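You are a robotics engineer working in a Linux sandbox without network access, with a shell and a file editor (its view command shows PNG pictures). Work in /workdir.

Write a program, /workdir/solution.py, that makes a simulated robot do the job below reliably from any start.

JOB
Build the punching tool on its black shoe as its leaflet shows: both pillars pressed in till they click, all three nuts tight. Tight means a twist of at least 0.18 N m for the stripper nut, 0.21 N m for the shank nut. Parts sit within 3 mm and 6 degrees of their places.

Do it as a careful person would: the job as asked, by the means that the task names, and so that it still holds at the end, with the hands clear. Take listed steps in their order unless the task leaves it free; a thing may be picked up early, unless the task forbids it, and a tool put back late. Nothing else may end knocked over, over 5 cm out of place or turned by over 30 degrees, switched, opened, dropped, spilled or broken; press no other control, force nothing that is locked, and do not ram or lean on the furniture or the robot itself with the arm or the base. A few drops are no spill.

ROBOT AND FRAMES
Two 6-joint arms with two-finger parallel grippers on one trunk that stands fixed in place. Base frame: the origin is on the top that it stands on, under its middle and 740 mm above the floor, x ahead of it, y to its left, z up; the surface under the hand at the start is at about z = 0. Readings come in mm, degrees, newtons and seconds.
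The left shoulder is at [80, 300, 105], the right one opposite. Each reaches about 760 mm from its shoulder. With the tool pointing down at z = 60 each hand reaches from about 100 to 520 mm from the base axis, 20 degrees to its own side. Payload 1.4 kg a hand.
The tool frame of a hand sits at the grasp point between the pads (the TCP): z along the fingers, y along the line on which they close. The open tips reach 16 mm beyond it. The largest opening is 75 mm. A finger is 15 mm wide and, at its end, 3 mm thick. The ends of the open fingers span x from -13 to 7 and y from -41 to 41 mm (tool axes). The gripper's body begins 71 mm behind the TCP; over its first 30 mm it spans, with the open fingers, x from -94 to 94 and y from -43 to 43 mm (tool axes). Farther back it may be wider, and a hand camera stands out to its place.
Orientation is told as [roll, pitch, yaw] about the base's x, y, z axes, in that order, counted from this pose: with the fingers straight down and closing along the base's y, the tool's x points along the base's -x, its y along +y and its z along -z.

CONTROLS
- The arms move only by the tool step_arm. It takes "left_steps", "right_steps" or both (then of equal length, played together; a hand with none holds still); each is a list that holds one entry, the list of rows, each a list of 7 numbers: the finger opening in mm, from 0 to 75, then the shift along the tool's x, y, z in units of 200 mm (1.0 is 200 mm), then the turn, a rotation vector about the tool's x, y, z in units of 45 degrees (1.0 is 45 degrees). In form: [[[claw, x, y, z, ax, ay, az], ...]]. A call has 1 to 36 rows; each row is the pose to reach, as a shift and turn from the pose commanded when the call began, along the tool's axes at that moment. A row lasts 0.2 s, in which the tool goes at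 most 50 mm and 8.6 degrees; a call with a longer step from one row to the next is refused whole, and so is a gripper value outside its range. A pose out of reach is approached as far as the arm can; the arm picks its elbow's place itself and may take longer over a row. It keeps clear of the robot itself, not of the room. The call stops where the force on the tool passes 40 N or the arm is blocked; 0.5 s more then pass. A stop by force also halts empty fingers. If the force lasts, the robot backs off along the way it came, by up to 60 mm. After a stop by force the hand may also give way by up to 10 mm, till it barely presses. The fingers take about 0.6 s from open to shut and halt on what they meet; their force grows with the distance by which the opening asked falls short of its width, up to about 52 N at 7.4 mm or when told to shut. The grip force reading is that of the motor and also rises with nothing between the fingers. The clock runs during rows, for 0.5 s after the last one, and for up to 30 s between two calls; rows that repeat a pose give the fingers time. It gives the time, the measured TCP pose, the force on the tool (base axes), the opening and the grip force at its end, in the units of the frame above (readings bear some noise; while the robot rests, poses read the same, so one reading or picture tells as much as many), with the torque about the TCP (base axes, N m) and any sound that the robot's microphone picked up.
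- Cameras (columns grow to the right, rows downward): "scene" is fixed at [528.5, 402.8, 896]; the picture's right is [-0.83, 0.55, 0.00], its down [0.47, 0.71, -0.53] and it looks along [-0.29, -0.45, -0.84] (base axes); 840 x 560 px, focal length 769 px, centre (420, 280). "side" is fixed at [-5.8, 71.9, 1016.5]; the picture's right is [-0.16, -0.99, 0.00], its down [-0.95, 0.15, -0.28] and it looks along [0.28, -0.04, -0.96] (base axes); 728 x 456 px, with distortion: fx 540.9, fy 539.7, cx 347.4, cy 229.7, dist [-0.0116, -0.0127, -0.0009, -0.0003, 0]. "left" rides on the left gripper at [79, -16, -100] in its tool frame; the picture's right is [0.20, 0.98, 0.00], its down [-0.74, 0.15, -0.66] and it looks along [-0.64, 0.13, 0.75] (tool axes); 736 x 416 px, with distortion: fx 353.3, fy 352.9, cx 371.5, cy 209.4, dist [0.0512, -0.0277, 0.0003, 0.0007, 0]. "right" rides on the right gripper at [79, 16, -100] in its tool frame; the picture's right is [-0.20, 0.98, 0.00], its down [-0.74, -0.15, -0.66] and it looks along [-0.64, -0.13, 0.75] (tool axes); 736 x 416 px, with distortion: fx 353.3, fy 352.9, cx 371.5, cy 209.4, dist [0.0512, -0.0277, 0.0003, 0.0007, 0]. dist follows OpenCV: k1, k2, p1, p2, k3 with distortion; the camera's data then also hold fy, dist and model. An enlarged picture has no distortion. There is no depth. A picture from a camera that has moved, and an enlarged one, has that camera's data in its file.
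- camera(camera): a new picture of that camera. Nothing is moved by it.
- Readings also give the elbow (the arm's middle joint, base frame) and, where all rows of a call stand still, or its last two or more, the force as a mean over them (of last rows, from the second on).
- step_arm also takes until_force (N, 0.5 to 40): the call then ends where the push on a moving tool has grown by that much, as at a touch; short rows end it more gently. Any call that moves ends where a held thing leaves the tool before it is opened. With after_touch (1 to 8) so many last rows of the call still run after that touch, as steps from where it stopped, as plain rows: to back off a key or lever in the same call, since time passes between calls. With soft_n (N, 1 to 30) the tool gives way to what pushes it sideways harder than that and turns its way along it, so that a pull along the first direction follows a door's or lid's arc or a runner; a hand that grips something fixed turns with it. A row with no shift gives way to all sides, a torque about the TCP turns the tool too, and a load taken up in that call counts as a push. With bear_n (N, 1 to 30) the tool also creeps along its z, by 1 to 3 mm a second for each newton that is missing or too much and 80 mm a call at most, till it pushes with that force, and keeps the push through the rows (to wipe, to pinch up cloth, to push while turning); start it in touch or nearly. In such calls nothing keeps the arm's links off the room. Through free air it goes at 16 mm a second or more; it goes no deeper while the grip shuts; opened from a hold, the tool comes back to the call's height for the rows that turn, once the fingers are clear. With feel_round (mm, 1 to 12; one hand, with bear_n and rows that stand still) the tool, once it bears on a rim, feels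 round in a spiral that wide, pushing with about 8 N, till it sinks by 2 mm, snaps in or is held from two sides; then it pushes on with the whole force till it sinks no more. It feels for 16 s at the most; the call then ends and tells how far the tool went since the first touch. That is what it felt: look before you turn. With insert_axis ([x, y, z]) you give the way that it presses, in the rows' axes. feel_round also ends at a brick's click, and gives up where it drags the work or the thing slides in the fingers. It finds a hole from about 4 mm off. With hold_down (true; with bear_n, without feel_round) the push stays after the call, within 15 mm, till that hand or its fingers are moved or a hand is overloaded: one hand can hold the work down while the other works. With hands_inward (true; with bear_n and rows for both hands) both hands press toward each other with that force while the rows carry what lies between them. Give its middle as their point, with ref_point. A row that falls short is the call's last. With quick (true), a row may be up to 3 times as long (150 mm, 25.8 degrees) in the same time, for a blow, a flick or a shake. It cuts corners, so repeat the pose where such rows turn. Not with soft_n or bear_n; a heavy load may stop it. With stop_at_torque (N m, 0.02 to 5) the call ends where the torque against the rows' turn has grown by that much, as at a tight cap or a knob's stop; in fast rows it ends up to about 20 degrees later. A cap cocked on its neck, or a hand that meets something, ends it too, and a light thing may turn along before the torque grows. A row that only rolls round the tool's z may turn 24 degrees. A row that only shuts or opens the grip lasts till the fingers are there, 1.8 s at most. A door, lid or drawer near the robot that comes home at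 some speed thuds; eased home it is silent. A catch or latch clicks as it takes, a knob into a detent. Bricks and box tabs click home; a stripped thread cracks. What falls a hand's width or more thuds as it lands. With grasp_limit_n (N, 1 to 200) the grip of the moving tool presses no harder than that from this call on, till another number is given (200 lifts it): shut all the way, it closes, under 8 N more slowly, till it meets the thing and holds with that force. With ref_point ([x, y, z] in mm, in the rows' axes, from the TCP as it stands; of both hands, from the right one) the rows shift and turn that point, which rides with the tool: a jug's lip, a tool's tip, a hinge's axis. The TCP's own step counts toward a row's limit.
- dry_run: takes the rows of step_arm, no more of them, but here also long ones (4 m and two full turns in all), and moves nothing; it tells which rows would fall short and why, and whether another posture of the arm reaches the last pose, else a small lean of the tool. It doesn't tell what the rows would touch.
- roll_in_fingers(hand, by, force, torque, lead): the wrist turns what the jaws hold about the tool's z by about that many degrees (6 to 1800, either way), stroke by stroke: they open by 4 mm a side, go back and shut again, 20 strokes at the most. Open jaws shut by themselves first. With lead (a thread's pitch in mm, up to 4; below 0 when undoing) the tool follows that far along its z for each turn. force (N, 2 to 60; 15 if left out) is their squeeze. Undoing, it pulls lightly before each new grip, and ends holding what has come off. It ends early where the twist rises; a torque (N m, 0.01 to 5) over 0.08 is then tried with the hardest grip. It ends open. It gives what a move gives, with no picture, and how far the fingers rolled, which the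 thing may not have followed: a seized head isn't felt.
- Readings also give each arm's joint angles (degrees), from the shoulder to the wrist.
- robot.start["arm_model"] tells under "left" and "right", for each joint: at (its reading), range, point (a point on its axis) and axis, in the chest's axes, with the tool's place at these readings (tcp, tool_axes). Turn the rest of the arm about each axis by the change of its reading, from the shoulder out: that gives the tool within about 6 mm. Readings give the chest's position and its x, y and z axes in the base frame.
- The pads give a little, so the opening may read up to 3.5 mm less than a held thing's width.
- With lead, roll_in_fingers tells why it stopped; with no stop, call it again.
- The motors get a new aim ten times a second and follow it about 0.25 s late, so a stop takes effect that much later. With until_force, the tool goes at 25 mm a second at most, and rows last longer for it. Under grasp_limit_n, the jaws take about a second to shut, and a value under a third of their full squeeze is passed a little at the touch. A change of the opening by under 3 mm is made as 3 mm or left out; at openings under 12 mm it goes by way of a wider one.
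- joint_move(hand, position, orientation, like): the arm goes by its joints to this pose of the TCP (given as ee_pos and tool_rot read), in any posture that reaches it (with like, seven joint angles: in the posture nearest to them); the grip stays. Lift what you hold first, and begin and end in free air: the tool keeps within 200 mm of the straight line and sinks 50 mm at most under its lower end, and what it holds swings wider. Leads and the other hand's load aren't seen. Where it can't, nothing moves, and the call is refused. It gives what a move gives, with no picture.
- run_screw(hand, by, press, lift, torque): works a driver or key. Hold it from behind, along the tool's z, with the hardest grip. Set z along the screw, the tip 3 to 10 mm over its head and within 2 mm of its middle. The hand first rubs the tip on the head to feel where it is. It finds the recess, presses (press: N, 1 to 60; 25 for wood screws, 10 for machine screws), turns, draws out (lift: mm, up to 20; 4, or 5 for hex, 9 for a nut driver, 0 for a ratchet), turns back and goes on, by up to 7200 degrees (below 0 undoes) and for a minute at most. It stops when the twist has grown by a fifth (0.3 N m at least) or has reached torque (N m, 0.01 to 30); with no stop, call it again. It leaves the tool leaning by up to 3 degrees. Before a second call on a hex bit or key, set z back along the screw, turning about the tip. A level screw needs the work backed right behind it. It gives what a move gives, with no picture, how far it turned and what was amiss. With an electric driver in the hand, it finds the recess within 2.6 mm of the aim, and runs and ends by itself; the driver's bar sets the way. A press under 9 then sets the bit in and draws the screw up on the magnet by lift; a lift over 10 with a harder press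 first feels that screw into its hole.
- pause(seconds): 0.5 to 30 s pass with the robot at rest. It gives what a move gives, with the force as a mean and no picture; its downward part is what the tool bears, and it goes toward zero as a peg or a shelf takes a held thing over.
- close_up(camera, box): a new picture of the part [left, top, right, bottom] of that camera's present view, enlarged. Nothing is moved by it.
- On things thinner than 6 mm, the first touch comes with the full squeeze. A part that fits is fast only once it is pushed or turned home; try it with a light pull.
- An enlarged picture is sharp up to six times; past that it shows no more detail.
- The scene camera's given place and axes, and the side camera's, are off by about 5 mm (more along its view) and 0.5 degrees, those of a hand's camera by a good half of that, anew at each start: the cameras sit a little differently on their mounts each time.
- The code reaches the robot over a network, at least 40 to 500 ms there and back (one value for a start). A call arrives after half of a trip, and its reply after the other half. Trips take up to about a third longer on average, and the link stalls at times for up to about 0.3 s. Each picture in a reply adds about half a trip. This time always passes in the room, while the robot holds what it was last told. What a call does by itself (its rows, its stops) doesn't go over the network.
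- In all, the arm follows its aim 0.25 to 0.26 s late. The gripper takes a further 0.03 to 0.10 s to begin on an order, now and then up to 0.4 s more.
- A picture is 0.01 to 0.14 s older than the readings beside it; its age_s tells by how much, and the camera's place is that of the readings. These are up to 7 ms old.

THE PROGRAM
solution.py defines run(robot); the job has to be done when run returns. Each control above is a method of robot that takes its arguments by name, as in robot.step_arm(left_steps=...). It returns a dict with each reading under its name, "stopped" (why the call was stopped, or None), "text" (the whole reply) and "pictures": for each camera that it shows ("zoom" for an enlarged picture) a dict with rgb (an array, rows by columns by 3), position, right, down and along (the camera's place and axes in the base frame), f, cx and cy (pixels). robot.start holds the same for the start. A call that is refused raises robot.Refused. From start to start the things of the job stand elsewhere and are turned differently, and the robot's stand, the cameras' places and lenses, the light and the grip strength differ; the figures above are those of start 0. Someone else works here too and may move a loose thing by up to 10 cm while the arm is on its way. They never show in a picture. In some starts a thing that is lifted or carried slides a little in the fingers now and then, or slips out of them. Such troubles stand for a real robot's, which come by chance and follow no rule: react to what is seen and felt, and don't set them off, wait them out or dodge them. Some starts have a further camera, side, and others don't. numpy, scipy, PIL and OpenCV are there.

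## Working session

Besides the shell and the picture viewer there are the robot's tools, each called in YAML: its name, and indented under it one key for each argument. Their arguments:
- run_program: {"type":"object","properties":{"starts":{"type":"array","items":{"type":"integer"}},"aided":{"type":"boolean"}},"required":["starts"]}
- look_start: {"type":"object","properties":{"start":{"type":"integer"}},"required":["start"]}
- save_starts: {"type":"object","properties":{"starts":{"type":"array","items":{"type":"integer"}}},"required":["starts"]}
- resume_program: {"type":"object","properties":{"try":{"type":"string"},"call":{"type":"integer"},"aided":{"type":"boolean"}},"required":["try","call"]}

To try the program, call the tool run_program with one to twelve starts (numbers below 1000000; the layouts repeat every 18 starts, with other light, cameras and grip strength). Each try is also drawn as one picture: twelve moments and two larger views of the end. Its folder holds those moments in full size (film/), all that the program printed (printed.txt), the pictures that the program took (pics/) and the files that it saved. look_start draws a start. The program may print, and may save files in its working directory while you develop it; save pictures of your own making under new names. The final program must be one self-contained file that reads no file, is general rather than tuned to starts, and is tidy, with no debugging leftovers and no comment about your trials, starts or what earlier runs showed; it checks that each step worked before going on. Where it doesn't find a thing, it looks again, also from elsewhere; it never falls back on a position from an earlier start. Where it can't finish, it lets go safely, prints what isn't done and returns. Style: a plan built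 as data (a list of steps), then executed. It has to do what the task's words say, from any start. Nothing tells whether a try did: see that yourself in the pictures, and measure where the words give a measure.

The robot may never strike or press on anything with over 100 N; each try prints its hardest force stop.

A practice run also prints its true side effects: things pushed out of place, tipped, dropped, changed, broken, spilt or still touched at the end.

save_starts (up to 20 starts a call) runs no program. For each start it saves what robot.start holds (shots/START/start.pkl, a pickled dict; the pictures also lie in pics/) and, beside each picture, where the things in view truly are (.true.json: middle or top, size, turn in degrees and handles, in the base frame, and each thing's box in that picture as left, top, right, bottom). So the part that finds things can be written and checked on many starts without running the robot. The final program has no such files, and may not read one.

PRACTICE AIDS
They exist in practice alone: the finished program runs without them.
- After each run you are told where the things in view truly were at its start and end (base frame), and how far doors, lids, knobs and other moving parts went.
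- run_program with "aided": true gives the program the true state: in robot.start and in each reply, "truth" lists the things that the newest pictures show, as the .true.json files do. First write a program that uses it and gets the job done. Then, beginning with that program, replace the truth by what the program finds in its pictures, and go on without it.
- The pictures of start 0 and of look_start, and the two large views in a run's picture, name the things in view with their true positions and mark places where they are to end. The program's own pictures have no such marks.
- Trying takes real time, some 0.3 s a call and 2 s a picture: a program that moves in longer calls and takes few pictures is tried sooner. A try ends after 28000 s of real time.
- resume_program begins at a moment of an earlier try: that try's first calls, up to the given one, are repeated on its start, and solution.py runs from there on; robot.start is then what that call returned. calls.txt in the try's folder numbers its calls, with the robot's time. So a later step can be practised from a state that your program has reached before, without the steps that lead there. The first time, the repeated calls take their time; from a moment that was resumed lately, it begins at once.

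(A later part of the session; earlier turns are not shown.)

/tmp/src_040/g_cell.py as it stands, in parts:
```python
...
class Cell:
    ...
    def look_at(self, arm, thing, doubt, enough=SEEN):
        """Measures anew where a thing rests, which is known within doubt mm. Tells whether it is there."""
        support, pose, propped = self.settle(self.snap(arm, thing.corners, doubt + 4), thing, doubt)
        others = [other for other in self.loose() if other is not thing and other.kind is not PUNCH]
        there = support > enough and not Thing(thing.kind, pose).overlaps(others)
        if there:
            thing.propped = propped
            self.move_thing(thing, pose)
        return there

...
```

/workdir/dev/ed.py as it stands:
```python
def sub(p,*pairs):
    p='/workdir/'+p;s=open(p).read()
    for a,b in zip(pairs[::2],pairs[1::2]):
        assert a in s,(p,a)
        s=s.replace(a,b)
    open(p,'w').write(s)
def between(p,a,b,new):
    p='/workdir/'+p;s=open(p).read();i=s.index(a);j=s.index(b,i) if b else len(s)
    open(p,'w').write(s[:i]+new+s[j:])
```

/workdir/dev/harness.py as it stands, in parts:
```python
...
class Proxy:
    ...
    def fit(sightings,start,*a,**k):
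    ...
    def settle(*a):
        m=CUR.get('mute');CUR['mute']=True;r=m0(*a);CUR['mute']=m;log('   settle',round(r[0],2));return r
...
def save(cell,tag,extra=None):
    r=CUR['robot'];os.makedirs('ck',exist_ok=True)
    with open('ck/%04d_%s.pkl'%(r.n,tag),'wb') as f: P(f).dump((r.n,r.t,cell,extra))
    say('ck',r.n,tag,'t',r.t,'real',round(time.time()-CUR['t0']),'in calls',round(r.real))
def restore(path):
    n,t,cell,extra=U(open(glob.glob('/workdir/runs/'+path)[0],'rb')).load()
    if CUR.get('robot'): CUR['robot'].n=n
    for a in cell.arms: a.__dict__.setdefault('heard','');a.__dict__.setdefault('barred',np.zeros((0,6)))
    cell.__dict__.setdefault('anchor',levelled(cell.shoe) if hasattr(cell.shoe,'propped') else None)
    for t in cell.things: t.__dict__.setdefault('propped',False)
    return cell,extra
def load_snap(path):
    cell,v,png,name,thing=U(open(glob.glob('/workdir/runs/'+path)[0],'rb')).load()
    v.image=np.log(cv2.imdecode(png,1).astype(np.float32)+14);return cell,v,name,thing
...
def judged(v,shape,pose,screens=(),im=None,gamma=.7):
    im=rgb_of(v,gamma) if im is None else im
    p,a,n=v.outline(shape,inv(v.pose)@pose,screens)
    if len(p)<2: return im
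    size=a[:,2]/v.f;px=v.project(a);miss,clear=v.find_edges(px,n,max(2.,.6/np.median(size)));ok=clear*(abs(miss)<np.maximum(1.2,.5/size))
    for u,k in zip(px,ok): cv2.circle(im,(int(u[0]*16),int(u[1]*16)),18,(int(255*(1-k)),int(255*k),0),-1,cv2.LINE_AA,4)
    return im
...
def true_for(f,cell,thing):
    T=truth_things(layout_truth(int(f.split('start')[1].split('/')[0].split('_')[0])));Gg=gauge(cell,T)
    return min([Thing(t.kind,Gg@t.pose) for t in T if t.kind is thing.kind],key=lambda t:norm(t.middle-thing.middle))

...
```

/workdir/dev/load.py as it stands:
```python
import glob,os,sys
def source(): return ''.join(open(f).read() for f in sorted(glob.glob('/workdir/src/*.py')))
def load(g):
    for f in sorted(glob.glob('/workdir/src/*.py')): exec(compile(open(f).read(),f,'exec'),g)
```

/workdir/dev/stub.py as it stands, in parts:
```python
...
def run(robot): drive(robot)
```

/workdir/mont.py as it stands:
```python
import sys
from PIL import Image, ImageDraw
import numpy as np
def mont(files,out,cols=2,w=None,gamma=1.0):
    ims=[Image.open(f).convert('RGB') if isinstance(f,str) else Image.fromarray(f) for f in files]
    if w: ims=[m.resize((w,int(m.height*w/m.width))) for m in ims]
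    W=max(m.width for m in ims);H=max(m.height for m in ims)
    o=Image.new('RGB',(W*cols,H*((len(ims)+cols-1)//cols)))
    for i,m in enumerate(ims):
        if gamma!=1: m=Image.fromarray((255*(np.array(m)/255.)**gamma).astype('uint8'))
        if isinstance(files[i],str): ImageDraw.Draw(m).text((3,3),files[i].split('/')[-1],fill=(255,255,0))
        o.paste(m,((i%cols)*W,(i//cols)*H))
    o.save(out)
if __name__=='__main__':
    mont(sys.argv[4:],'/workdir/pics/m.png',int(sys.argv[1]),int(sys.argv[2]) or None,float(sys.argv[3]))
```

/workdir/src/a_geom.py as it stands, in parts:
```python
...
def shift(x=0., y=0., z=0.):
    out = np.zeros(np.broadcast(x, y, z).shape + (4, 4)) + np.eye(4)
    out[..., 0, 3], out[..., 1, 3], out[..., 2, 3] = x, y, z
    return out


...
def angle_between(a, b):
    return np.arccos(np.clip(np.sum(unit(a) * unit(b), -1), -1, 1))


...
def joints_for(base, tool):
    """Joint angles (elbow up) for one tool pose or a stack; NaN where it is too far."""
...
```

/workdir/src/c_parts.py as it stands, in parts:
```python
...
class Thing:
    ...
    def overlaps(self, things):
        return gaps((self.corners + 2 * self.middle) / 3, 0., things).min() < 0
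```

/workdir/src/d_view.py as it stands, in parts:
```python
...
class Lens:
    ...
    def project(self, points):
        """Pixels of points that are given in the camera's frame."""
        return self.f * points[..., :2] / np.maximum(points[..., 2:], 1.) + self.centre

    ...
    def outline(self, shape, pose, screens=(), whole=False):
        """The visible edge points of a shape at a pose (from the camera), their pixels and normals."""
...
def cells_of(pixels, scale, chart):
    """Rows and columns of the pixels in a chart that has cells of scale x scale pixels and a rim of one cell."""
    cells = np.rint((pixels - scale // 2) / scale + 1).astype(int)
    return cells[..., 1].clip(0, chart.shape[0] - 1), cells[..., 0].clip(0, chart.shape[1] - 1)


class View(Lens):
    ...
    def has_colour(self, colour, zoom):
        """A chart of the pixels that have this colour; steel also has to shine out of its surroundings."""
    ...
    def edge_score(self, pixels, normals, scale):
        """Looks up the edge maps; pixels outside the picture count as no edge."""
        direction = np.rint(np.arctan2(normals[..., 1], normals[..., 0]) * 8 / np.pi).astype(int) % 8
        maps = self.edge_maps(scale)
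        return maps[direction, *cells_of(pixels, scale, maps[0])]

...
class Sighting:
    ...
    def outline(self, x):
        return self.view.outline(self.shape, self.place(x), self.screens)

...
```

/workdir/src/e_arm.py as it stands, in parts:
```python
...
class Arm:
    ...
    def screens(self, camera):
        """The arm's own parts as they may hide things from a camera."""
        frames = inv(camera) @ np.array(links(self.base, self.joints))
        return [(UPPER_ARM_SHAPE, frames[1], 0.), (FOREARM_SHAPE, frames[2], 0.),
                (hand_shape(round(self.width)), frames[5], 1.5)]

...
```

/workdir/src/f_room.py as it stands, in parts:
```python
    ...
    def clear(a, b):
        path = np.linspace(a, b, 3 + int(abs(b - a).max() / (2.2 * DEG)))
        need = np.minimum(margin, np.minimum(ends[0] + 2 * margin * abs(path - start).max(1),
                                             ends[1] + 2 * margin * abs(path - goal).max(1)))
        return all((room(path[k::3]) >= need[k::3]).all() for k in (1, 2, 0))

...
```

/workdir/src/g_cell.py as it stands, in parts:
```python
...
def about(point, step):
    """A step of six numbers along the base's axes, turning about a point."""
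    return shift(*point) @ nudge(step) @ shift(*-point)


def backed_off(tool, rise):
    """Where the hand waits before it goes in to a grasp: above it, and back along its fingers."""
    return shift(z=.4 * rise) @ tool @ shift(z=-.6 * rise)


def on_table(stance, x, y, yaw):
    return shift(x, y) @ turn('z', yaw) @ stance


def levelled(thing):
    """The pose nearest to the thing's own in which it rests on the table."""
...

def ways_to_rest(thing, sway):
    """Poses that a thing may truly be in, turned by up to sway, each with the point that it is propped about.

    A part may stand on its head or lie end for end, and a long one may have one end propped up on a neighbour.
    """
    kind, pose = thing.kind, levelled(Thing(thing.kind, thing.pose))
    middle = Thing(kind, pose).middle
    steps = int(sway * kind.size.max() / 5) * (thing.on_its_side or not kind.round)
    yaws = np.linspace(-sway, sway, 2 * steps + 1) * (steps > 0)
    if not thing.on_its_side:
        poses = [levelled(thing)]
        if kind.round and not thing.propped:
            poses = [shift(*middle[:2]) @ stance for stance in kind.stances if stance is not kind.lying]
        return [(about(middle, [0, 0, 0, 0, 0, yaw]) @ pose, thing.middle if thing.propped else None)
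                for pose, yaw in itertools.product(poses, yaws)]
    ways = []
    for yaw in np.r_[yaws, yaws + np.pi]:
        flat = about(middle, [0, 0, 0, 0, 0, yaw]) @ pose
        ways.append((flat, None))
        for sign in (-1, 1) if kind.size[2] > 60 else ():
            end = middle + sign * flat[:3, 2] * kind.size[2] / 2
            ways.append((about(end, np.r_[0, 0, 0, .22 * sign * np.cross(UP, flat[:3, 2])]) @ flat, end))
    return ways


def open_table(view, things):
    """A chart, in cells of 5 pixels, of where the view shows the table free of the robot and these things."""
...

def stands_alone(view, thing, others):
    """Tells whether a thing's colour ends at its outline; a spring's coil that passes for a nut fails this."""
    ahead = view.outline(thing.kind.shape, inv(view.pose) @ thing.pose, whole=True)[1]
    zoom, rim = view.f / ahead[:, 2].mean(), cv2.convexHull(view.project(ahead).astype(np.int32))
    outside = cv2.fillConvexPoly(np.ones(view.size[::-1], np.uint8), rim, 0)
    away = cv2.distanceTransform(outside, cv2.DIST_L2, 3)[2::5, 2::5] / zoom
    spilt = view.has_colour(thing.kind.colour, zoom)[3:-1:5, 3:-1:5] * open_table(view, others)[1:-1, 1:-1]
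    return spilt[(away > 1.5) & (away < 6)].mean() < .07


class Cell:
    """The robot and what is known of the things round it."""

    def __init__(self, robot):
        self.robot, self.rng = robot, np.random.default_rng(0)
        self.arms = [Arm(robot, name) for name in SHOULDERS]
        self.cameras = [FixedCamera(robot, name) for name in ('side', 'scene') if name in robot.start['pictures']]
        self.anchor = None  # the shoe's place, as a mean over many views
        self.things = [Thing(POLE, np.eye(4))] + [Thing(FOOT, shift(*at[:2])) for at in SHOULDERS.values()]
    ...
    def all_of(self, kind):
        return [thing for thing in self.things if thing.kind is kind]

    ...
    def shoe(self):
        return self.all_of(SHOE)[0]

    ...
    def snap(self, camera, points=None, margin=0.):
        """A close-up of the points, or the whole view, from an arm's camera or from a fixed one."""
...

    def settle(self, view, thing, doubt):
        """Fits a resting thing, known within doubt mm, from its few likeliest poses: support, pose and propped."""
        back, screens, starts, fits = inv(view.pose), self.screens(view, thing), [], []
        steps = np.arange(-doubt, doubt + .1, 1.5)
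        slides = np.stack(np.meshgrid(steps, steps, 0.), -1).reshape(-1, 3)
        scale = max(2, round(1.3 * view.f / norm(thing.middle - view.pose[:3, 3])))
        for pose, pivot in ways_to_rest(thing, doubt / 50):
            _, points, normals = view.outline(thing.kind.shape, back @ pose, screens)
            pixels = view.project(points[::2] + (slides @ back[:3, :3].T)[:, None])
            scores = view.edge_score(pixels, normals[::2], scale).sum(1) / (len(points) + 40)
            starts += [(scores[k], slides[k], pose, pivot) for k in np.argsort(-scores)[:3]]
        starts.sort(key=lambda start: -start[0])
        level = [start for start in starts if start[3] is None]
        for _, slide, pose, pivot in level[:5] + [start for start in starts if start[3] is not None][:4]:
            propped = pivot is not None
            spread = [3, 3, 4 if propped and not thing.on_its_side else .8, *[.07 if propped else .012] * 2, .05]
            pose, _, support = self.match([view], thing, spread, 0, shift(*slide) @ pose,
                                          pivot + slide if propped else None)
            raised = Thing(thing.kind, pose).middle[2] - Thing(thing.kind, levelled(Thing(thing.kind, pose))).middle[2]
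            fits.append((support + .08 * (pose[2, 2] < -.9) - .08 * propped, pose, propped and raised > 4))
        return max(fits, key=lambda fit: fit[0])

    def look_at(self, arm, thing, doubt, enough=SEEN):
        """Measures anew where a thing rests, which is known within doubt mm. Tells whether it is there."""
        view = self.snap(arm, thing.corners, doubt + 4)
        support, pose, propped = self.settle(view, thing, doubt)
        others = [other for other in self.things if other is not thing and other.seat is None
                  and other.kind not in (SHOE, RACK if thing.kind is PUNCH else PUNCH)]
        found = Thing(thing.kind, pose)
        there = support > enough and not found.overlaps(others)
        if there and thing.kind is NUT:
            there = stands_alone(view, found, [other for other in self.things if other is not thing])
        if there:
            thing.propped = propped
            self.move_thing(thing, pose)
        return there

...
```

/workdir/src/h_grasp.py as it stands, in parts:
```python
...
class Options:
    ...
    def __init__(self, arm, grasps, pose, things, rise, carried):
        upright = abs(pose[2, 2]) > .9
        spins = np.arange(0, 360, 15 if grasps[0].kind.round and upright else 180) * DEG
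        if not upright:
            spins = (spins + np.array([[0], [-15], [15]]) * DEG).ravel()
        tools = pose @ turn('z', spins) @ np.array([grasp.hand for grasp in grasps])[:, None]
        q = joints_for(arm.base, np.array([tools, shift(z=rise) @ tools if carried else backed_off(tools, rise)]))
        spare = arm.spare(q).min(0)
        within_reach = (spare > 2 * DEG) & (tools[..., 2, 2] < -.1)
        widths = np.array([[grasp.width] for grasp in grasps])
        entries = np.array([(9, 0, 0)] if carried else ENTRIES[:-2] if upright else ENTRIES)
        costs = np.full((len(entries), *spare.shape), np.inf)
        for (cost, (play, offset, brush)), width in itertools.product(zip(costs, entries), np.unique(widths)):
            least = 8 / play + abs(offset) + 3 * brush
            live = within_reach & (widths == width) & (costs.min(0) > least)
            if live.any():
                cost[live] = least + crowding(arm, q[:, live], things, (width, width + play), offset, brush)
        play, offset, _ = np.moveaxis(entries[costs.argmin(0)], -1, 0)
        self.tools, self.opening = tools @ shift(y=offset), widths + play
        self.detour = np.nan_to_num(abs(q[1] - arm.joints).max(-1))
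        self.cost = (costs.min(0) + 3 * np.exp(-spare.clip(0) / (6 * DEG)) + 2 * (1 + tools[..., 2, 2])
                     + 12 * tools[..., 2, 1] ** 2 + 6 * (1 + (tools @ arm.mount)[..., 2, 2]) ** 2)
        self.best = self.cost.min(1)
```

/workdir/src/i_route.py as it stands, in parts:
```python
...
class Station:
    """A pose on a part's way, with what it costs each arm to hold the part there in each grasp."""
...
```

```bash
cd /workdir && cat > /tmp/a.py <<'E'
from harness import *
cell,k=restore('053_start87/ck/0559_trouble.pkl');t=cell.all_of(PUNCH)[0]
print(Station(cell,t,levelled(t)).costs.min(1))
for z in (39,41,43,45):
    s=Station(cell,t,cell.shoe.pose@shift(z=z),55+HOVER,True,1);print(z,s.costs[:,14:24])
E
dev/py /tmp/a.py; awk '/^STEP 16/{f=1} f' runs/053_start91/log.txt | grep -E "LEG|LOOK|settle|grasp_limit|>>" | sed -E "s/ T \[[^]]*\]//" | cut -c1-160 | head -24;  ls runs/053_start91/snaps | awk '$1>"0590" && $1<"0640"' | tr '\n' ' '
```

```text
[0.78 4.82]
39 [[ inf  inf  inf  inf  inf  inf  inf  inf  inf  inf]
 [ inf  inf 6.33  inf  inf  inf 5.46  inf  inf  inf]]
41 [[6.23 5.23  inf  inf  inf  inf  inf 4.73 4.07 4.04]
 [6.17 4.93 4.47  inf  inf  inf 3.73 3.5  3.65 3.98]]
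43 [[4.98 4.2   inf  inf  inf  inf  inf 3.68 3.04 2.81]
 [4.92 3.88 3.67  inf  inf  inf 3.   2.53 2.54 2.71]]
45 [[4.43 3.76  inf  inf  inf  inf  inf 3.19 2.62 2.26]
 [4.36 3.41 3.36  inf  inf  inf 2.74 2.1  2.04 2.13]]
LEG shank nut right tilt 75 cost 8.4 seat 10s
   settle 0.55
LOOK shank nut [ 287.84 -175.94   14.49] [-4.67 -0.19 -0.06] True False
622 step_arm right t 1136.2 rows 1 {'grasp_limit_n': 200} [300.7, -185.3, 22.6] [15.6, -14.1, 133.7] F [1.4, 0.2, 0.4] w 0.0 43.8 stopped in row 1 (right hand):
>> ! 16 622 the fingers missed the shank nut mount/take
LEG shank nut right tilt 75 cost 8.3 seat 10s
   settle 0.51
LOOK shank nut [ 283.18 -176.13   14.43] [-7.36  2.71  0.  ] True False
637 step_arm right t 1172.5 rows 1 {'grasp_limit_n': 200} [290.4, -184.2, 23.1] [16.5, -14.5, 126.2] F [0.0, -1.8, 0.9] w 0.0 43.9  
>> ! 16 637 the fingers missed the shank nut mount/take
   settle 0.52
LOOK shank nut [ 275.81 -173.42   14.44] [0. 0. 0.] False False
   settle 0.59
LOOK shank nut [ 275.81 -173.42   14.44] [ 5.15 -1.25  0.05] True False
LEG shank nut left tilt 65 cost 9.5 seat 10s
   settle 0.53
LOOK shank nut [ 280.96 -174.67   14.48] [-11.46   3.78  -0.07] True False
LEG shank nut right tilt 70 cost 5.4 seat 1s
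   settle 0.53
LOOK shank nut [ 269.5  -170.89   14.41] [ 1.74 -2.89  0.08] True False
666 step_arm right t 1233.4 rows 1 {'grasp_limit_n': 200} [278.2, -186.9, 22.5] [1.5, -20.9, 100.5] F [-0.6, -0.6, 0.3] w 0.0 44.0  
>> ! 16 666 the fingers missed the shank nut mount/take
LEG shank nut right tilt 70 cost 5.4 seat 1s
   settle 0.54
0591_look_at.pkl 0597_take.pkl 0601_look.pkl 0604_look.pkl 0613_check_seat.pkl 0619_look_at.pkl 0634_look_at.pkl 
```

```bash
cd /workdir && cat > dev/jv.py <<'E'
# judged look_at snaps: cols width run n1 n2 ...
from harness import *
ims=[]
for a in sys.argv[3:]:
    if '_' in a: run=a;continue
    cell,v,name,thing=load_snap('%s/snaps/%04d_*'%(run,int(a)));s,pose,pr=cell.settle(v,thing,12)
    fn='/tmp/%s_%s_%.2f.png'%(run[-3:],a,s);Image.fromarray(judged(v,thing.kind.shape,pose,cell.screens(v,thing))).save(fn);ims.append(fn)
os.system('cd /workdir; python mont.py %s %s 1 '%tuple(sys.argv[1:3])+' '.join(ims))
E
awk '/^STEP 16/{f=1} f' runs/053_start91/log.txt | grep -E "LOOK shank|settle|close_up" | grep -B2 "LOOK shank" | grep -v "^--" | paste - - - | awk '{print $1,$11,$(NF-1)}' | tr '\n' ';'; dev/py /workdir/dev/jv.py 3 450 053_start91 619 634 663
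```

```text
619 0.55 True;634 0.51 True;648 0.52 False;651 0.59 True;657 0.53 True;663 0.53 True;678 0.54 True;692 0.55 True;695 0.58 True;709 0.59 True;713 0.48 True;716 0.63 True;720 0.53 True;723 0.58 True;727 0.56 True;731 0.56 True;735 0.5 True;738 0.47 True;756 0.43 True;760 0.57 True;763 0.59 True;766 0.58 True;770 0.53 True;774 0.55 True;777 0.61 True;790 0.63 True;803 0.61 True;
```

View /workdir/pics/m.png

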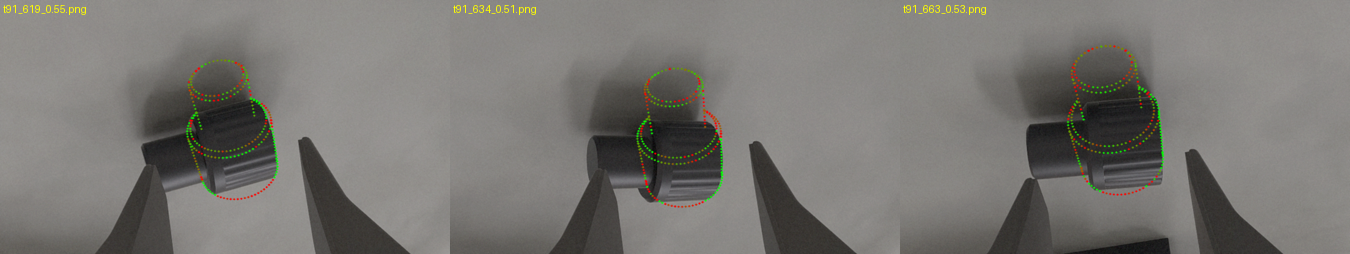

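```bash
cd /workdir && cat > /tmp/e.py <<'E'
from ed import *
between('src/g_cell.py','def ways_to_rest','    ways = []','''def ways_to_rest(thing, sway):
    """Poses that a thing may truly be in, turned by up to sway, each with the point that it is propped about.

    A squat part may rest any way round. A long one may lie end for end, or have one end propped up on a neighbour.
    """
    kind, pose = thing.kind, levelled(Thing(thing.kind, thing.pose))
    middle = Thing(kind, pose).middle
    if kind.round and kind.size[2] < 50 and not thing.propped:
        return [(on_table(stance, *middle[:2], yaw * DEG), None)
                for stance in kind.stances for yaw in range(0, 360, 10 if stance is kind.lying else 360)]
    steps = int(sway * kind.size.max() / 5) * (thing.on_its_side or not kind.round)
    yaws = np.linspace(-sway, sway, 2 * steps + 1) * (steps > 0)
    if not thing.on_its_side:
        return [(about(middle, [0, 0, 0, 0, 0, yaw]) @ levelled(thing), thing.middle if thing.propped else None)
                for yaw in yaws]
''')
sub('src/g_cell.py','''        level = [start for start in starts if start[3] is None]
        for _, slide, pose, pivot in level[:5] + [start for start in starts if start[3] is not None][:4]:
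''','''        families = collections.defaultdict(list)
        for start in starts:
            families[start[3] is None, round(start[2][2, 2])].append(start)
        for _, slide, pose, pivot in (start for family in families.values() for start in family[:5]):
''')
E
dev/py /tmp/e.py; cat > /tmp/a.py <<'E'
from harness import *
L=[x for x in sorted(glob.glob('/workdir/runs/0[45][38]*/snaps/*look_at.pkl'))][int(sys.argv[1])::2]
out=[];m0=Cell.match;R=[]
def match(c,*a):
    r=m0(c,*a);R.append(r);return r
Cell.match=match;T=0;n=0
for f in L:
    f=f[len('/workdir/runs/'):];cell,v,name,thing=load_snap(f)
    if thing is None or thing.kind not in (NUT,SPRING,DIE,SHANK) or thing.propped: continue
    tr=true_for(f,cell,thing)
    if norm(tr.middle-thing.middle)>17: continue
    R.clear();t=time.time();s,pose,pr=cell.settle(v,thing,16);T+=time.time()-t;n+=1
    ok=lambda p:angle_between(p[:3,2],tr.pose[:3,2])<.4
    g=max([r[2] for r in R if ok(r[0])],default=0);b=max([r[2] for r in R if not ok(r[0]) and abs(r[0][2,2])<.5],default=0);c=max([r[2] for r in R if not ok(r[0]) and abs(r[0][2,2])>.5],default=0)
    out.append((f,thing.kind.name,g,b,c))
pickle.dump(out,open('/tmp/o%s.pkl'%sys.argv[1],'wb'));print(T/n,n)
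E
(dev/py /tmp/a.py 0 & dev/py /tmp/a.py 1; wait); cat > /tmp/b.py <<'E'
import pickle,numpy as np
np.set_printoptions(suppress=True,linewidth=200,precision=2)
o=pickle.load(open('/tmp/o0.pkl','rb'))+pickle.load(open('/tmp/o1.pkl','rb'))
for k in sorted({x[1] for x in o}):
    A=np.array([x[2:] for x in o if x[1]==k]);print(k,len(A),'true',np.percentile(A[:,0],[2,10,50]),'margin lying',np.sort(A[:,0]-A[:,1])[:10],'upright',np.sort(A[:,0]-A[:,2])[:6])
print([(x[0][:11]+x[0][-17:-12],x[1][:5],np.round(x[2:],2).tolist()) for x in o if x[2]<max(x[3:])+.02 and x[1]!='spring'][:14])
E
python /tmp/b.py
```

```text
0.28331209193764395 173
0.27597165617713315 187
die 46 true [0.11 0.86 0.9 ] margin lying [-0.08 -0.02 -0.01  0.21  0.22  0.23  0.24  0.27  0.28  0.31] upright [0.11 0.11 0.13 0.84 0.86 0.86]
shank nut 57 true [0.   0.   0.93] margin lying [-0.94 -0.9  -0.88 -0.62 -0.61 -0.58 -0.21 -0.13 -0.1  -0.04] upright [-0.59 -0.57 -0.56 -0.53 -0.53 -0.4 ]
spring 173 true [0.17 0.65 0.77] margin lying [-0.08 -0.03 -0.01  0.01  0.01  0.02  0.02  0.02  0.03  0.03] upright [0.15 0.15 0.16 0.17 0.17 0.18]
stripper nut 84 true [0.12 0.73 0.85] margin lying [-0.04 -0.02  0.    0.11  0.13  0.13  0.14  0.14  0.15  0.15] upright [-0.01 -0.    0.01  0.21  0.22  0.22]
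[('043_start64/0174', 'die', [0.11, 0.13, 0.0]), ('043_start75/0778', 'shank', [0.0, 0.1, 0.08]), ('048_start71/0206', 'strip', [0.10000000149011612, 0.11999999731779099, 0.10000000149011612]), ('053_start90/0547', 'shank', [0.0, 0.21, 0.28]), ('053_start91/0651', 'shank', [0.0, 0.88, 0.57]), ('053_start91/0716', 'shank', [0.0, 0.62, 0.59]), ('043_start64/0169', 'die', [0.11, 0.18, 0.0]), ('043_start64/0177', 'die', [0.13, 0.15, 0.0]), ('043_start75/0775', 'shank', [0.0, 0.13, 0.07]), ('043_start75/0781', 'shank', [0.0, 0.04, 0.05]), ('048_start71/0203', 'strip', [0.10999999940395355, 0.10999999940395355, 0.10000000149011612]), ('048_start71/0209', 'strip', [0.11999999731779099, 0.1599999964237213, 0.12999999523162842]), ('053_start90/0544', 'shank', [0.36000001430511475, 0.2199999988079071, 0.3700000047683716]), ('053_start91/0648', 'shank', [0.0, 0.9, 0.53])]
```

```bash
cd /workdir && cat > /tmp/e.py <<'E'
from ed import *
between('src/g_cell.py','def stands_alone','class Cell:','''def patch_miss(view, thing, free):
    """By what share a thing's outline and the patch of its colour under it differ, where the view is free."""
    def hull(pixels):
        chart = np.zeros(free.shape, np.uint8)
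        return free & (cv2.fillConvexPoly(chart, cv2.convexHull(pixels.astype(np.int32)), 1) > 0)

    ahead = view.outline(thing.kind.shape, inv(view.pose) @ thing.pose, whole=True)[1]
    inside = hull(np.c_[cells_of(view.project(ahead), 5, free)[::-1]])
    coloured = free & (np.pad(view.has_colour(thing.kind.colour, 1)[3:-1:5, 3:-1:5], 1) > 0)
    patches = cv2.connectedComponents(cv2.dilate(coloured.astype(np.uint8), None))[1]
    patch = np.argwhere(coloured & np.isin(patches, patches[inside & coloured]))
    if len(patch) < 3:
        return 1.
    patch = hull(patch[:, ::-1])
    return (inside ^ patch).sum() / (inside | patch).sum()


''')
E
dev/py /tmp/e.py; cat > /tmp/a.py <<'E'
from harness import *
L=[x for x in sorted(glob.glob('/workdir/runs/0[45][38]*/snaps/*look_at.pkl'))][int(sys.argv[1])::2]
out=[];m0=Cell.match;R=[]
def match(c,*a):
    r=m0(c,*a);R.append(r);return r
Cell.match=match;T=0;n=0
for f in L:
    f=f[len('/workdir/runs/'):];cell,v,name,thing=load_snap(f)
    if thing is None or thing.kind not in (NUT,SPRING) or thing.propped: continue
    tr=true_for(f,cell,thing)
    if norm(tr.middle-thing.middle)>17: continue
    R.clear();s,pose,pr=cell.settle(v,thing,16)
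    if s<.4: continue
    free=open_table(v,[t for t in cell.things if t is not thing])
    ok=lambda p:angle_between(p[:3,2],tr.pose[:3,2])<.4
    o=[(ok(r[0]),r[2],patch_miss(v,Thing(thing.kind,r[0]),free)) for r in R]
    k=NUT if thing.kind is SPRING else SPRING;R.clear();cell.things.remove(thing);cell.settle(v,Thing(k,shift(*thing.middle[:2])),16)
    o+=[(2,r[2],patch_miss(v,Thing(k,r[0]),free)) for r in R]
    out.append((f,thing.kind.name,np.array(o,float)))
pickle.dump(out,open('/tmp/o%s.pkl'%sys.argv[1],'wb'))
E
(dev/py /tmp/a.py 0 & dev/py /tmp/a.py 1; wait); cat > /tmp/b.py <<'E'
import pickle,numpy as np
np.set_printoptions(suppress=True,linewidth=200,precision=2)
o=pickle.load(open('/tmp/o0.pkl','rb'))+pickle.load(open('/tmp/o1.pkl','rb'))
for k in sorted({x[1] for x in o}):
    X=[x for x in o if x[1]==k]
    M=np.array([[x[2][x[2][:,0]==c,2].min(initial=1) for c in (1,0,2)] for x in X]);print(k,'miss true',np.percentile(M[:,0],[50,90]),np.sort(M[:,0])[-8:],'false',np.sort(M[:,1])[:8],'rival',np.sort(M[:,2])[:8]);print([X[i][0] for i in np.argsort(M[:,0])[-4:]])
    S=np.array([[(x[2][:,1]-x[2][:,2]+.1)[x[2][:,0]==c].max(initial=0) for c in (1,0,2)] for x in X]);print('  true',np.sort(S[:,0])[:8],'margin',np.sort(S[:,0]-S[:,1])[:8],'rival',np.sort(S[:,2])[-8:])
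E
python /tmp/b.py
```

```text
spring miss true [0.05 0.08] [0.09 0.09 0.09 0.1  0.1  0.1  0.1  0.1 ] false [0.08 0.09 0.09 0.1  0.1  0.1  0.1  0.1 ] rival [0.04 0.12 0.23 0.24 0.25 0.25 0.25 0.25]
['043_start64/snaps/0611_look_at.pkl', '048_start69/snaps/0126_look_at.pkl', '048_start94/snaps/0142_look_at.pkl', '043_start76/snaps/0139_look_at.pkl']
  true [0.53 0.54 0.57 0.58 0.62 0.63 0.63 0.64] margin [0.03 0.05 0.09 0.1  0.11 0.11 0.12 0.13] rival [0.5  0.51 0.52 0.52 0.52 0.53 0.53 0.54]
stripper nut miss true [0.09 0.12] [0.12 0.12 0.12 0.13 0.13 0.14 0.14 0.26] false [0.04 0.04 0.05 0.06 0.07 0.07 0.08 0.08] rival [0.1  0.28 0.33 0.34 0.34 0.35 0.37 0.37]
['048_start69/snaps/0121_look_at.pkl', '043_start64/snaps/0121_look_at.pkl', '053_start95/snaps/0122_look_at.pkl', '053_start91/snaps/0118_look_at.pkl']
  true [0.67 0.68 0.69 0.7  0.73 0.74 0.76 0.76] margin [0.21 0.23 0.24 0.25 0.25 0.26 0.27 0.27] rival [0.2  0.21 0.22 0.23 0.23 0.26 0.44 0.79]
```

```bash
cd /workdir && cat > /tmp/e.py <<'E'
from ed import *
between('src/g_cell.py','def patch_miss','class Cell:','''def patch_miss(view, thing, free):
    """By what share a thing's outline and the patch of its colour under it differ, where the view is free."""
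    def filled(cells):
        chart = np.zeros(free.shape, np.uint8)
        return (cv2.fillConvexPoly(chart, cv2.convexHull(cells.astype(np.int32)), 1) if len(cells) else chart) > 0

    ahead = view.outline(thing.kind.shape, inv(view.pose) @ thing.pose, whole=True)[1]
    inside = filled(np.c_[cells_of(view.project(ahead), 5, free)[::-1]])
    coloured = free & (np.pad(view.has_colour(thing.kind.colour, 1)[3:-1:5, 3:-1:5], 1) > 0)
    patches = cv2.connectedComponents(cv2.dilate(coloured.astype(np.uint8), None))[1]
    patch = filled(np.argwhere(coloured & np.isin(patches, patches[inside & coloured]))[:, ::-1])
    return (free & (inside ^ patch)).sum() / (inside | patch).sum()


''')
sub('src/g_cell.py','''        found = Thing(thing.kind, pose)
        there = support > enough and not found.overlaps(others)
        if there and thing.kind is NUT:
            there = stands_alone(view, found, [other for other in self.things if other is not thing])
''','''        there = support > enough and not Thing(thing.kind, pose).overlaps(others)
''','''        view = self.snap(arm, thing.corners, doubt + 4)
        support, pose, propped = self.settle(view, thing, doubt)
''','''        support, pose, propped = self.settle(self.snap(arm, thing.corners, doubt + 4), thing, doubt)
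''')
between('src/g_cell.py','    def settle(','    def look_at(','''    def likely_rests(self, view, thing, doubt):
        """A few rough poses for each way in which a thing may rest within doubt mm, with their points of propping."""
        back, screens, starts = inv(view.pose), self.screens(view, thing), collections.defaultdict(list)
        steps = np.arange(-doubt, doubt + .1, 1.5)
        slides = np.stack(np.meshgrid(steps, steps, 0.), -1).reshape(-1, 3)
        scale = max(2, round(1.3 * view.f / norm(thing.middle - view.pose[:3, 3])))
        for pose, pivot in ways_to_rest(thing, doubt / 50):
            _, points, normals = view.outline(thing.kind.shape, back @ pose, screens)
            pixels = view.project(points[::2] + (slides @ back[:3, :3].T)[:, None])
            scores = view.edge_score(pixels, normals[::2], scale).sum(1) / (len(points) + 40)
            starts[pivot is None, round(pose[2, 2])] += [
                (scores[k], shift(*slides[k]) @ pose, None if pivot is None else pivot + slides[k])
                for k in np.argsort(-scores)[:3]]
        return [start[1:] for way in starts.values() for start in sorted(way, key=lambda start: -start[0])[:5]]

    def settle(self, view, thing, doubt):
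        """Fits a resting thing that is known within doubt mm: its support, its pose and whether it is propped."""
        free, fits = thing.kind.colour is YELLOW and open_table(view, set(self.things) - {thing}), []
        for pose, pivot in self.likely_rests(view, thing, doubt):
            propped = pivot is not None
            spread = [3, 3, 4 if propped and not thing.on_its_side else .8, *[.07 if propped else .012] * 2, .05]
            pose, _, support = self.match([view], thing, spread, 0, pose, pivot)
            fitted = Thing(thing.kind, pose)
            if thing.kind.colour is YELLOW:  # a spring's coils have edges for almost any outline
                support += .08 - patch_miss(view, fitted, free)
            raised = fitted.middle[2] - Thing(thing.kind, levelled(fitted)).middle[2]
            fits.append((support + .08 * (pose[2, 2] < -.9) - .08 * propped, pose, propped and raised > 4))
        return max(fits, key=lambda fit: fit[0])

''')
E
dev/py /tmp/e.py; cat > /tmp/a.py <<'E'
from harness import *
for n in ('046_start79/snaps/0631_*','046_start79/snaps/0637_*','046_start79/snaps/0640_*','045_start79/snaps/0516_*','045_start79/snaps/0522_*','047_start76/snaps/0326*','047_start76/snaps/0332*','047_start76/snaps/0350*','047_start76/snaps/0353*','047_start76/snaps/0374*','053_start91/snaps/0619*'):
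    cell,v,name,thing=load_snap(n)
    t=time.time();s,pose,pr=cell.settle(v,thing,16);print(n[:3],n[-6:],round(s,2),pose[:3,2],round(time.time()-t,2))
E
dev/py /tmp/a.py; cat dev/t14.py
```

```text
046 0631_* 0.26 [-0.  0. -1.] 0.6
046 0637_* 0.17 [ 0. -0. -1.] 0.61
046 0640_* 0.14 [ 0. -0. -1.] 0.61
045 0516_* 0.89 [-0.99  0.15 -0.01] 0.55
045 0522_* 0.86 [-0. -0.  1.] 0.54
047 /0326* 0.76 [ 0.  0. -1.] 0.5
047 /0332* 0.96 [ 0. -0. -1.] 0.57
047 /0350* 0.27 [ 0. -0. -1.] 0.53
047 /0353* 0.52 [-0.8  0.6 -0. ] 0.55
047 /0374* 0.85 [ 0. -0.  1.] 0.54
053 /0619* 0.89 [0.73 0.69 0.  ] 0.33
from harness import *
c,first=restore(sys.argv[1]);c.fences.pop(UNSEEN,None);c.last_seen=None
for step in PLAN[first:]:
    if step.action is mount:
        kind,count,seats,lead=step.arguments;t0=time.time()
        taken=[t.seat[:2,3] for t in c.fitted() if t.kind is kind];seats=[s for s in seats if not any(np.allclose(s[:2,3],p) for p in taken)];o=[]
        for _ in range(5):
            try: l=next_leg(c,[t for t in c.loose() if t.kind is kind],seats,lead)
            except Trouble as e: o.append(str(e));break
            o.append('%s %s %d a%d c%.1f'%(l.thing.kind.name[-6:],l.arm.name[0],l.grasp.tilt/DEG,l.grasp.aside,l.cost));l.thing.pose=l.end.pose;l.thing.propped=False
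            if l.end.seat is not None: l.thing.seat=l.end.seat;break
        print(' > '.join(o),'%.0fs'%(time.time()-t0),end=' | ')
    if step.action is tighten:
        nut=[n for n in c.fitted(step.arguments[0]) if not n.fast][0];nut.fast=True
        try: h=Screwing(c,nut,nut.seat,1);print('sweep',h.arm.name[0],int(np.ptp(h.spins)/DEG),round(h.hand[0,2],2),end=' | ')
        except Trouble as e: print(e,end=' | ')
        nut.seat=shift(*nut.seat[:2,3],step.arguments[1]);nut.pose=c.shoe.pose@nut.seat
print()
```

```bash
cd /workdir && cat > /tmp/e.py <<'E'
from ed import *
sub('src/h_grasp.py','''        q = joints_for(arm.base, np.array([tools, shift(z=rise) @ tools if carried else backed_off(tools, rise)]))
''','''        ends = [shift(z=z) @ tools for z in (kind.drop / 2, rise)] if carried else [tools, backed_off(tools, rise)]
        q = joints_for(arm.base, np.array(ends))
''','''        upright = abs(pose[2, 2]) > .9
        spins = np.arange(0, 360, 15 if grasps[0].kind.round''','''        kind, upright = grasps[0].kind, abs(pose[2, 2]) > .9
        spins = np.arange(0, 360, 15 if kind.round''')
E
dev/py /tmp/e.py; sed -i "s/print(' > '.join(o),'%.0fs'%(time.time()-t0),end=' | ')/print('>'.join(o),end='|')/; s/'%s %s %d a%d c%.1f'%(l.thing.kind.name\[-6:\],l.arm.name\[0\],l.grasp.tilt\/DEG,l.grasp.aside,l.cost)/'%s%.0f'%(l.thing.kind.name[-3:],l.cost)/; s/print('sweep',h.arm.name\[0\],int(np.ptp(h.spins)\/DEG),round(h.hand\[0,2\],2),end=' | ')/print('s%d'%(np.ptp(h.spins)\/DEG),end='|')/" dev/t14.py
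(for r in 053_start90 053_start91 053_start92 053_start93 048_start94 053_start95 053_start97 053_start87; do echo -n "$r "; dev/py /workdir/dev/t14.py "$r/ck/*_s02.pkl"; done > /tmp/p1.txt &  for r in 048_start66 048_start67 048_start70 048_start71 043_start64 043_start65 043_start81 040_start60 040_start62; do echo -n "$r "; dev/py /workdir/dev/t14.py "$r/ck/*_s02.pkl"; done > /tmp/p2.txt; wait); cat /tmp/p1.txt /tmp/p2.txt
```

```text
053_start90 die4|bar3|nut2|s240|nut2|s240|lar5|lar12|ing4|ing5|ate4|nch4|nut5|s225|
053_start91 die4|bar5>bar3|nut2|s240|nut2|s239|lar7|lar10|ing4|ing4|ate4|nch4|nut8|s230|
053_start92 die3|bar5|nut2|s245|nut3|s244|lar7|lar7|ing3|ing4|ate6|nch4|nut2>nut6|s244|
053_start93 die4|bar3|nut2|s234|nut2|s234|lar10|lar2>lar6|ing4|ing4|ate5|nch4|nut5|s150|
048_start94 die4|bar3|nut2|s244|nut2|s245|lar5|lar9|ing3|ing2>ing3|ate3|nch4|nut2>nut5|s239|
053_start95 die5|bar4|nut2|s240|nut3|s240|lar7|lar2>lar9|ing4|ing4|ate3|nch4|nut7|s240|
053_start97 die3|bar3|nut2|s244|nut2|s245|lar3>lar5|lar11>lar12|ing3|ing4|ate3|nch4|nut8|s239|
053_start87 die4|bar4|nut2|s239|nut2|s240|lar6|lar7|ing3|ing5|ate4|nch4|nut2>nut5|s225|
048_start66 die3|bar3|nut2|s239|nut2|s240|lar6|lar2>lar6|ing3|ing8|ate4|nch3|nut5|s239|
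048_start67 die3|bar3|nut2|s245|nut2|s240|lar5|lar8|ing3|ing3|ate3|nch4|nut8|s245|
048_start70 die4|bar3|nut2|s240|nut2|s240|lar7|lar2>lar6|ing3|ing3|ate4|nch4|nut6>nut5|s215|
048_start71 die3|bar2|nut2|s245|nut2|s245|lar7|lar9|ing3|ing4|ate3|nch4|nut7|s240|
043_start64 die4|bar3|nut2|s244|nut2|s250|lar3>lar7|lar4>lar10|ing4|ing4|ate3|nch4|nut2>nut6|s244|
043_start65 die4|bar3|nut2|s245|nut2|s245|lar5|lar3>lar7|ing4|ing4|ate3|nch4|nut6|s240|
043_start81 die3|bar3|nut2|s240|nut2|s240|lar7|lar2>lar6|ing3|ing3|ate4|nch4|nut6|s239|
040_start60 die3|bar3|nut2|s245|nut2|s244|lar11|lar3>lar7|ing4|ing5|ate3|nch4|nut5|s245|
040_start62 die4|bar3|nut2|s239|nut4|s244|lar5|lar2>lar12|ing3|ing4|ate3|nch3|nut5|s244|
```

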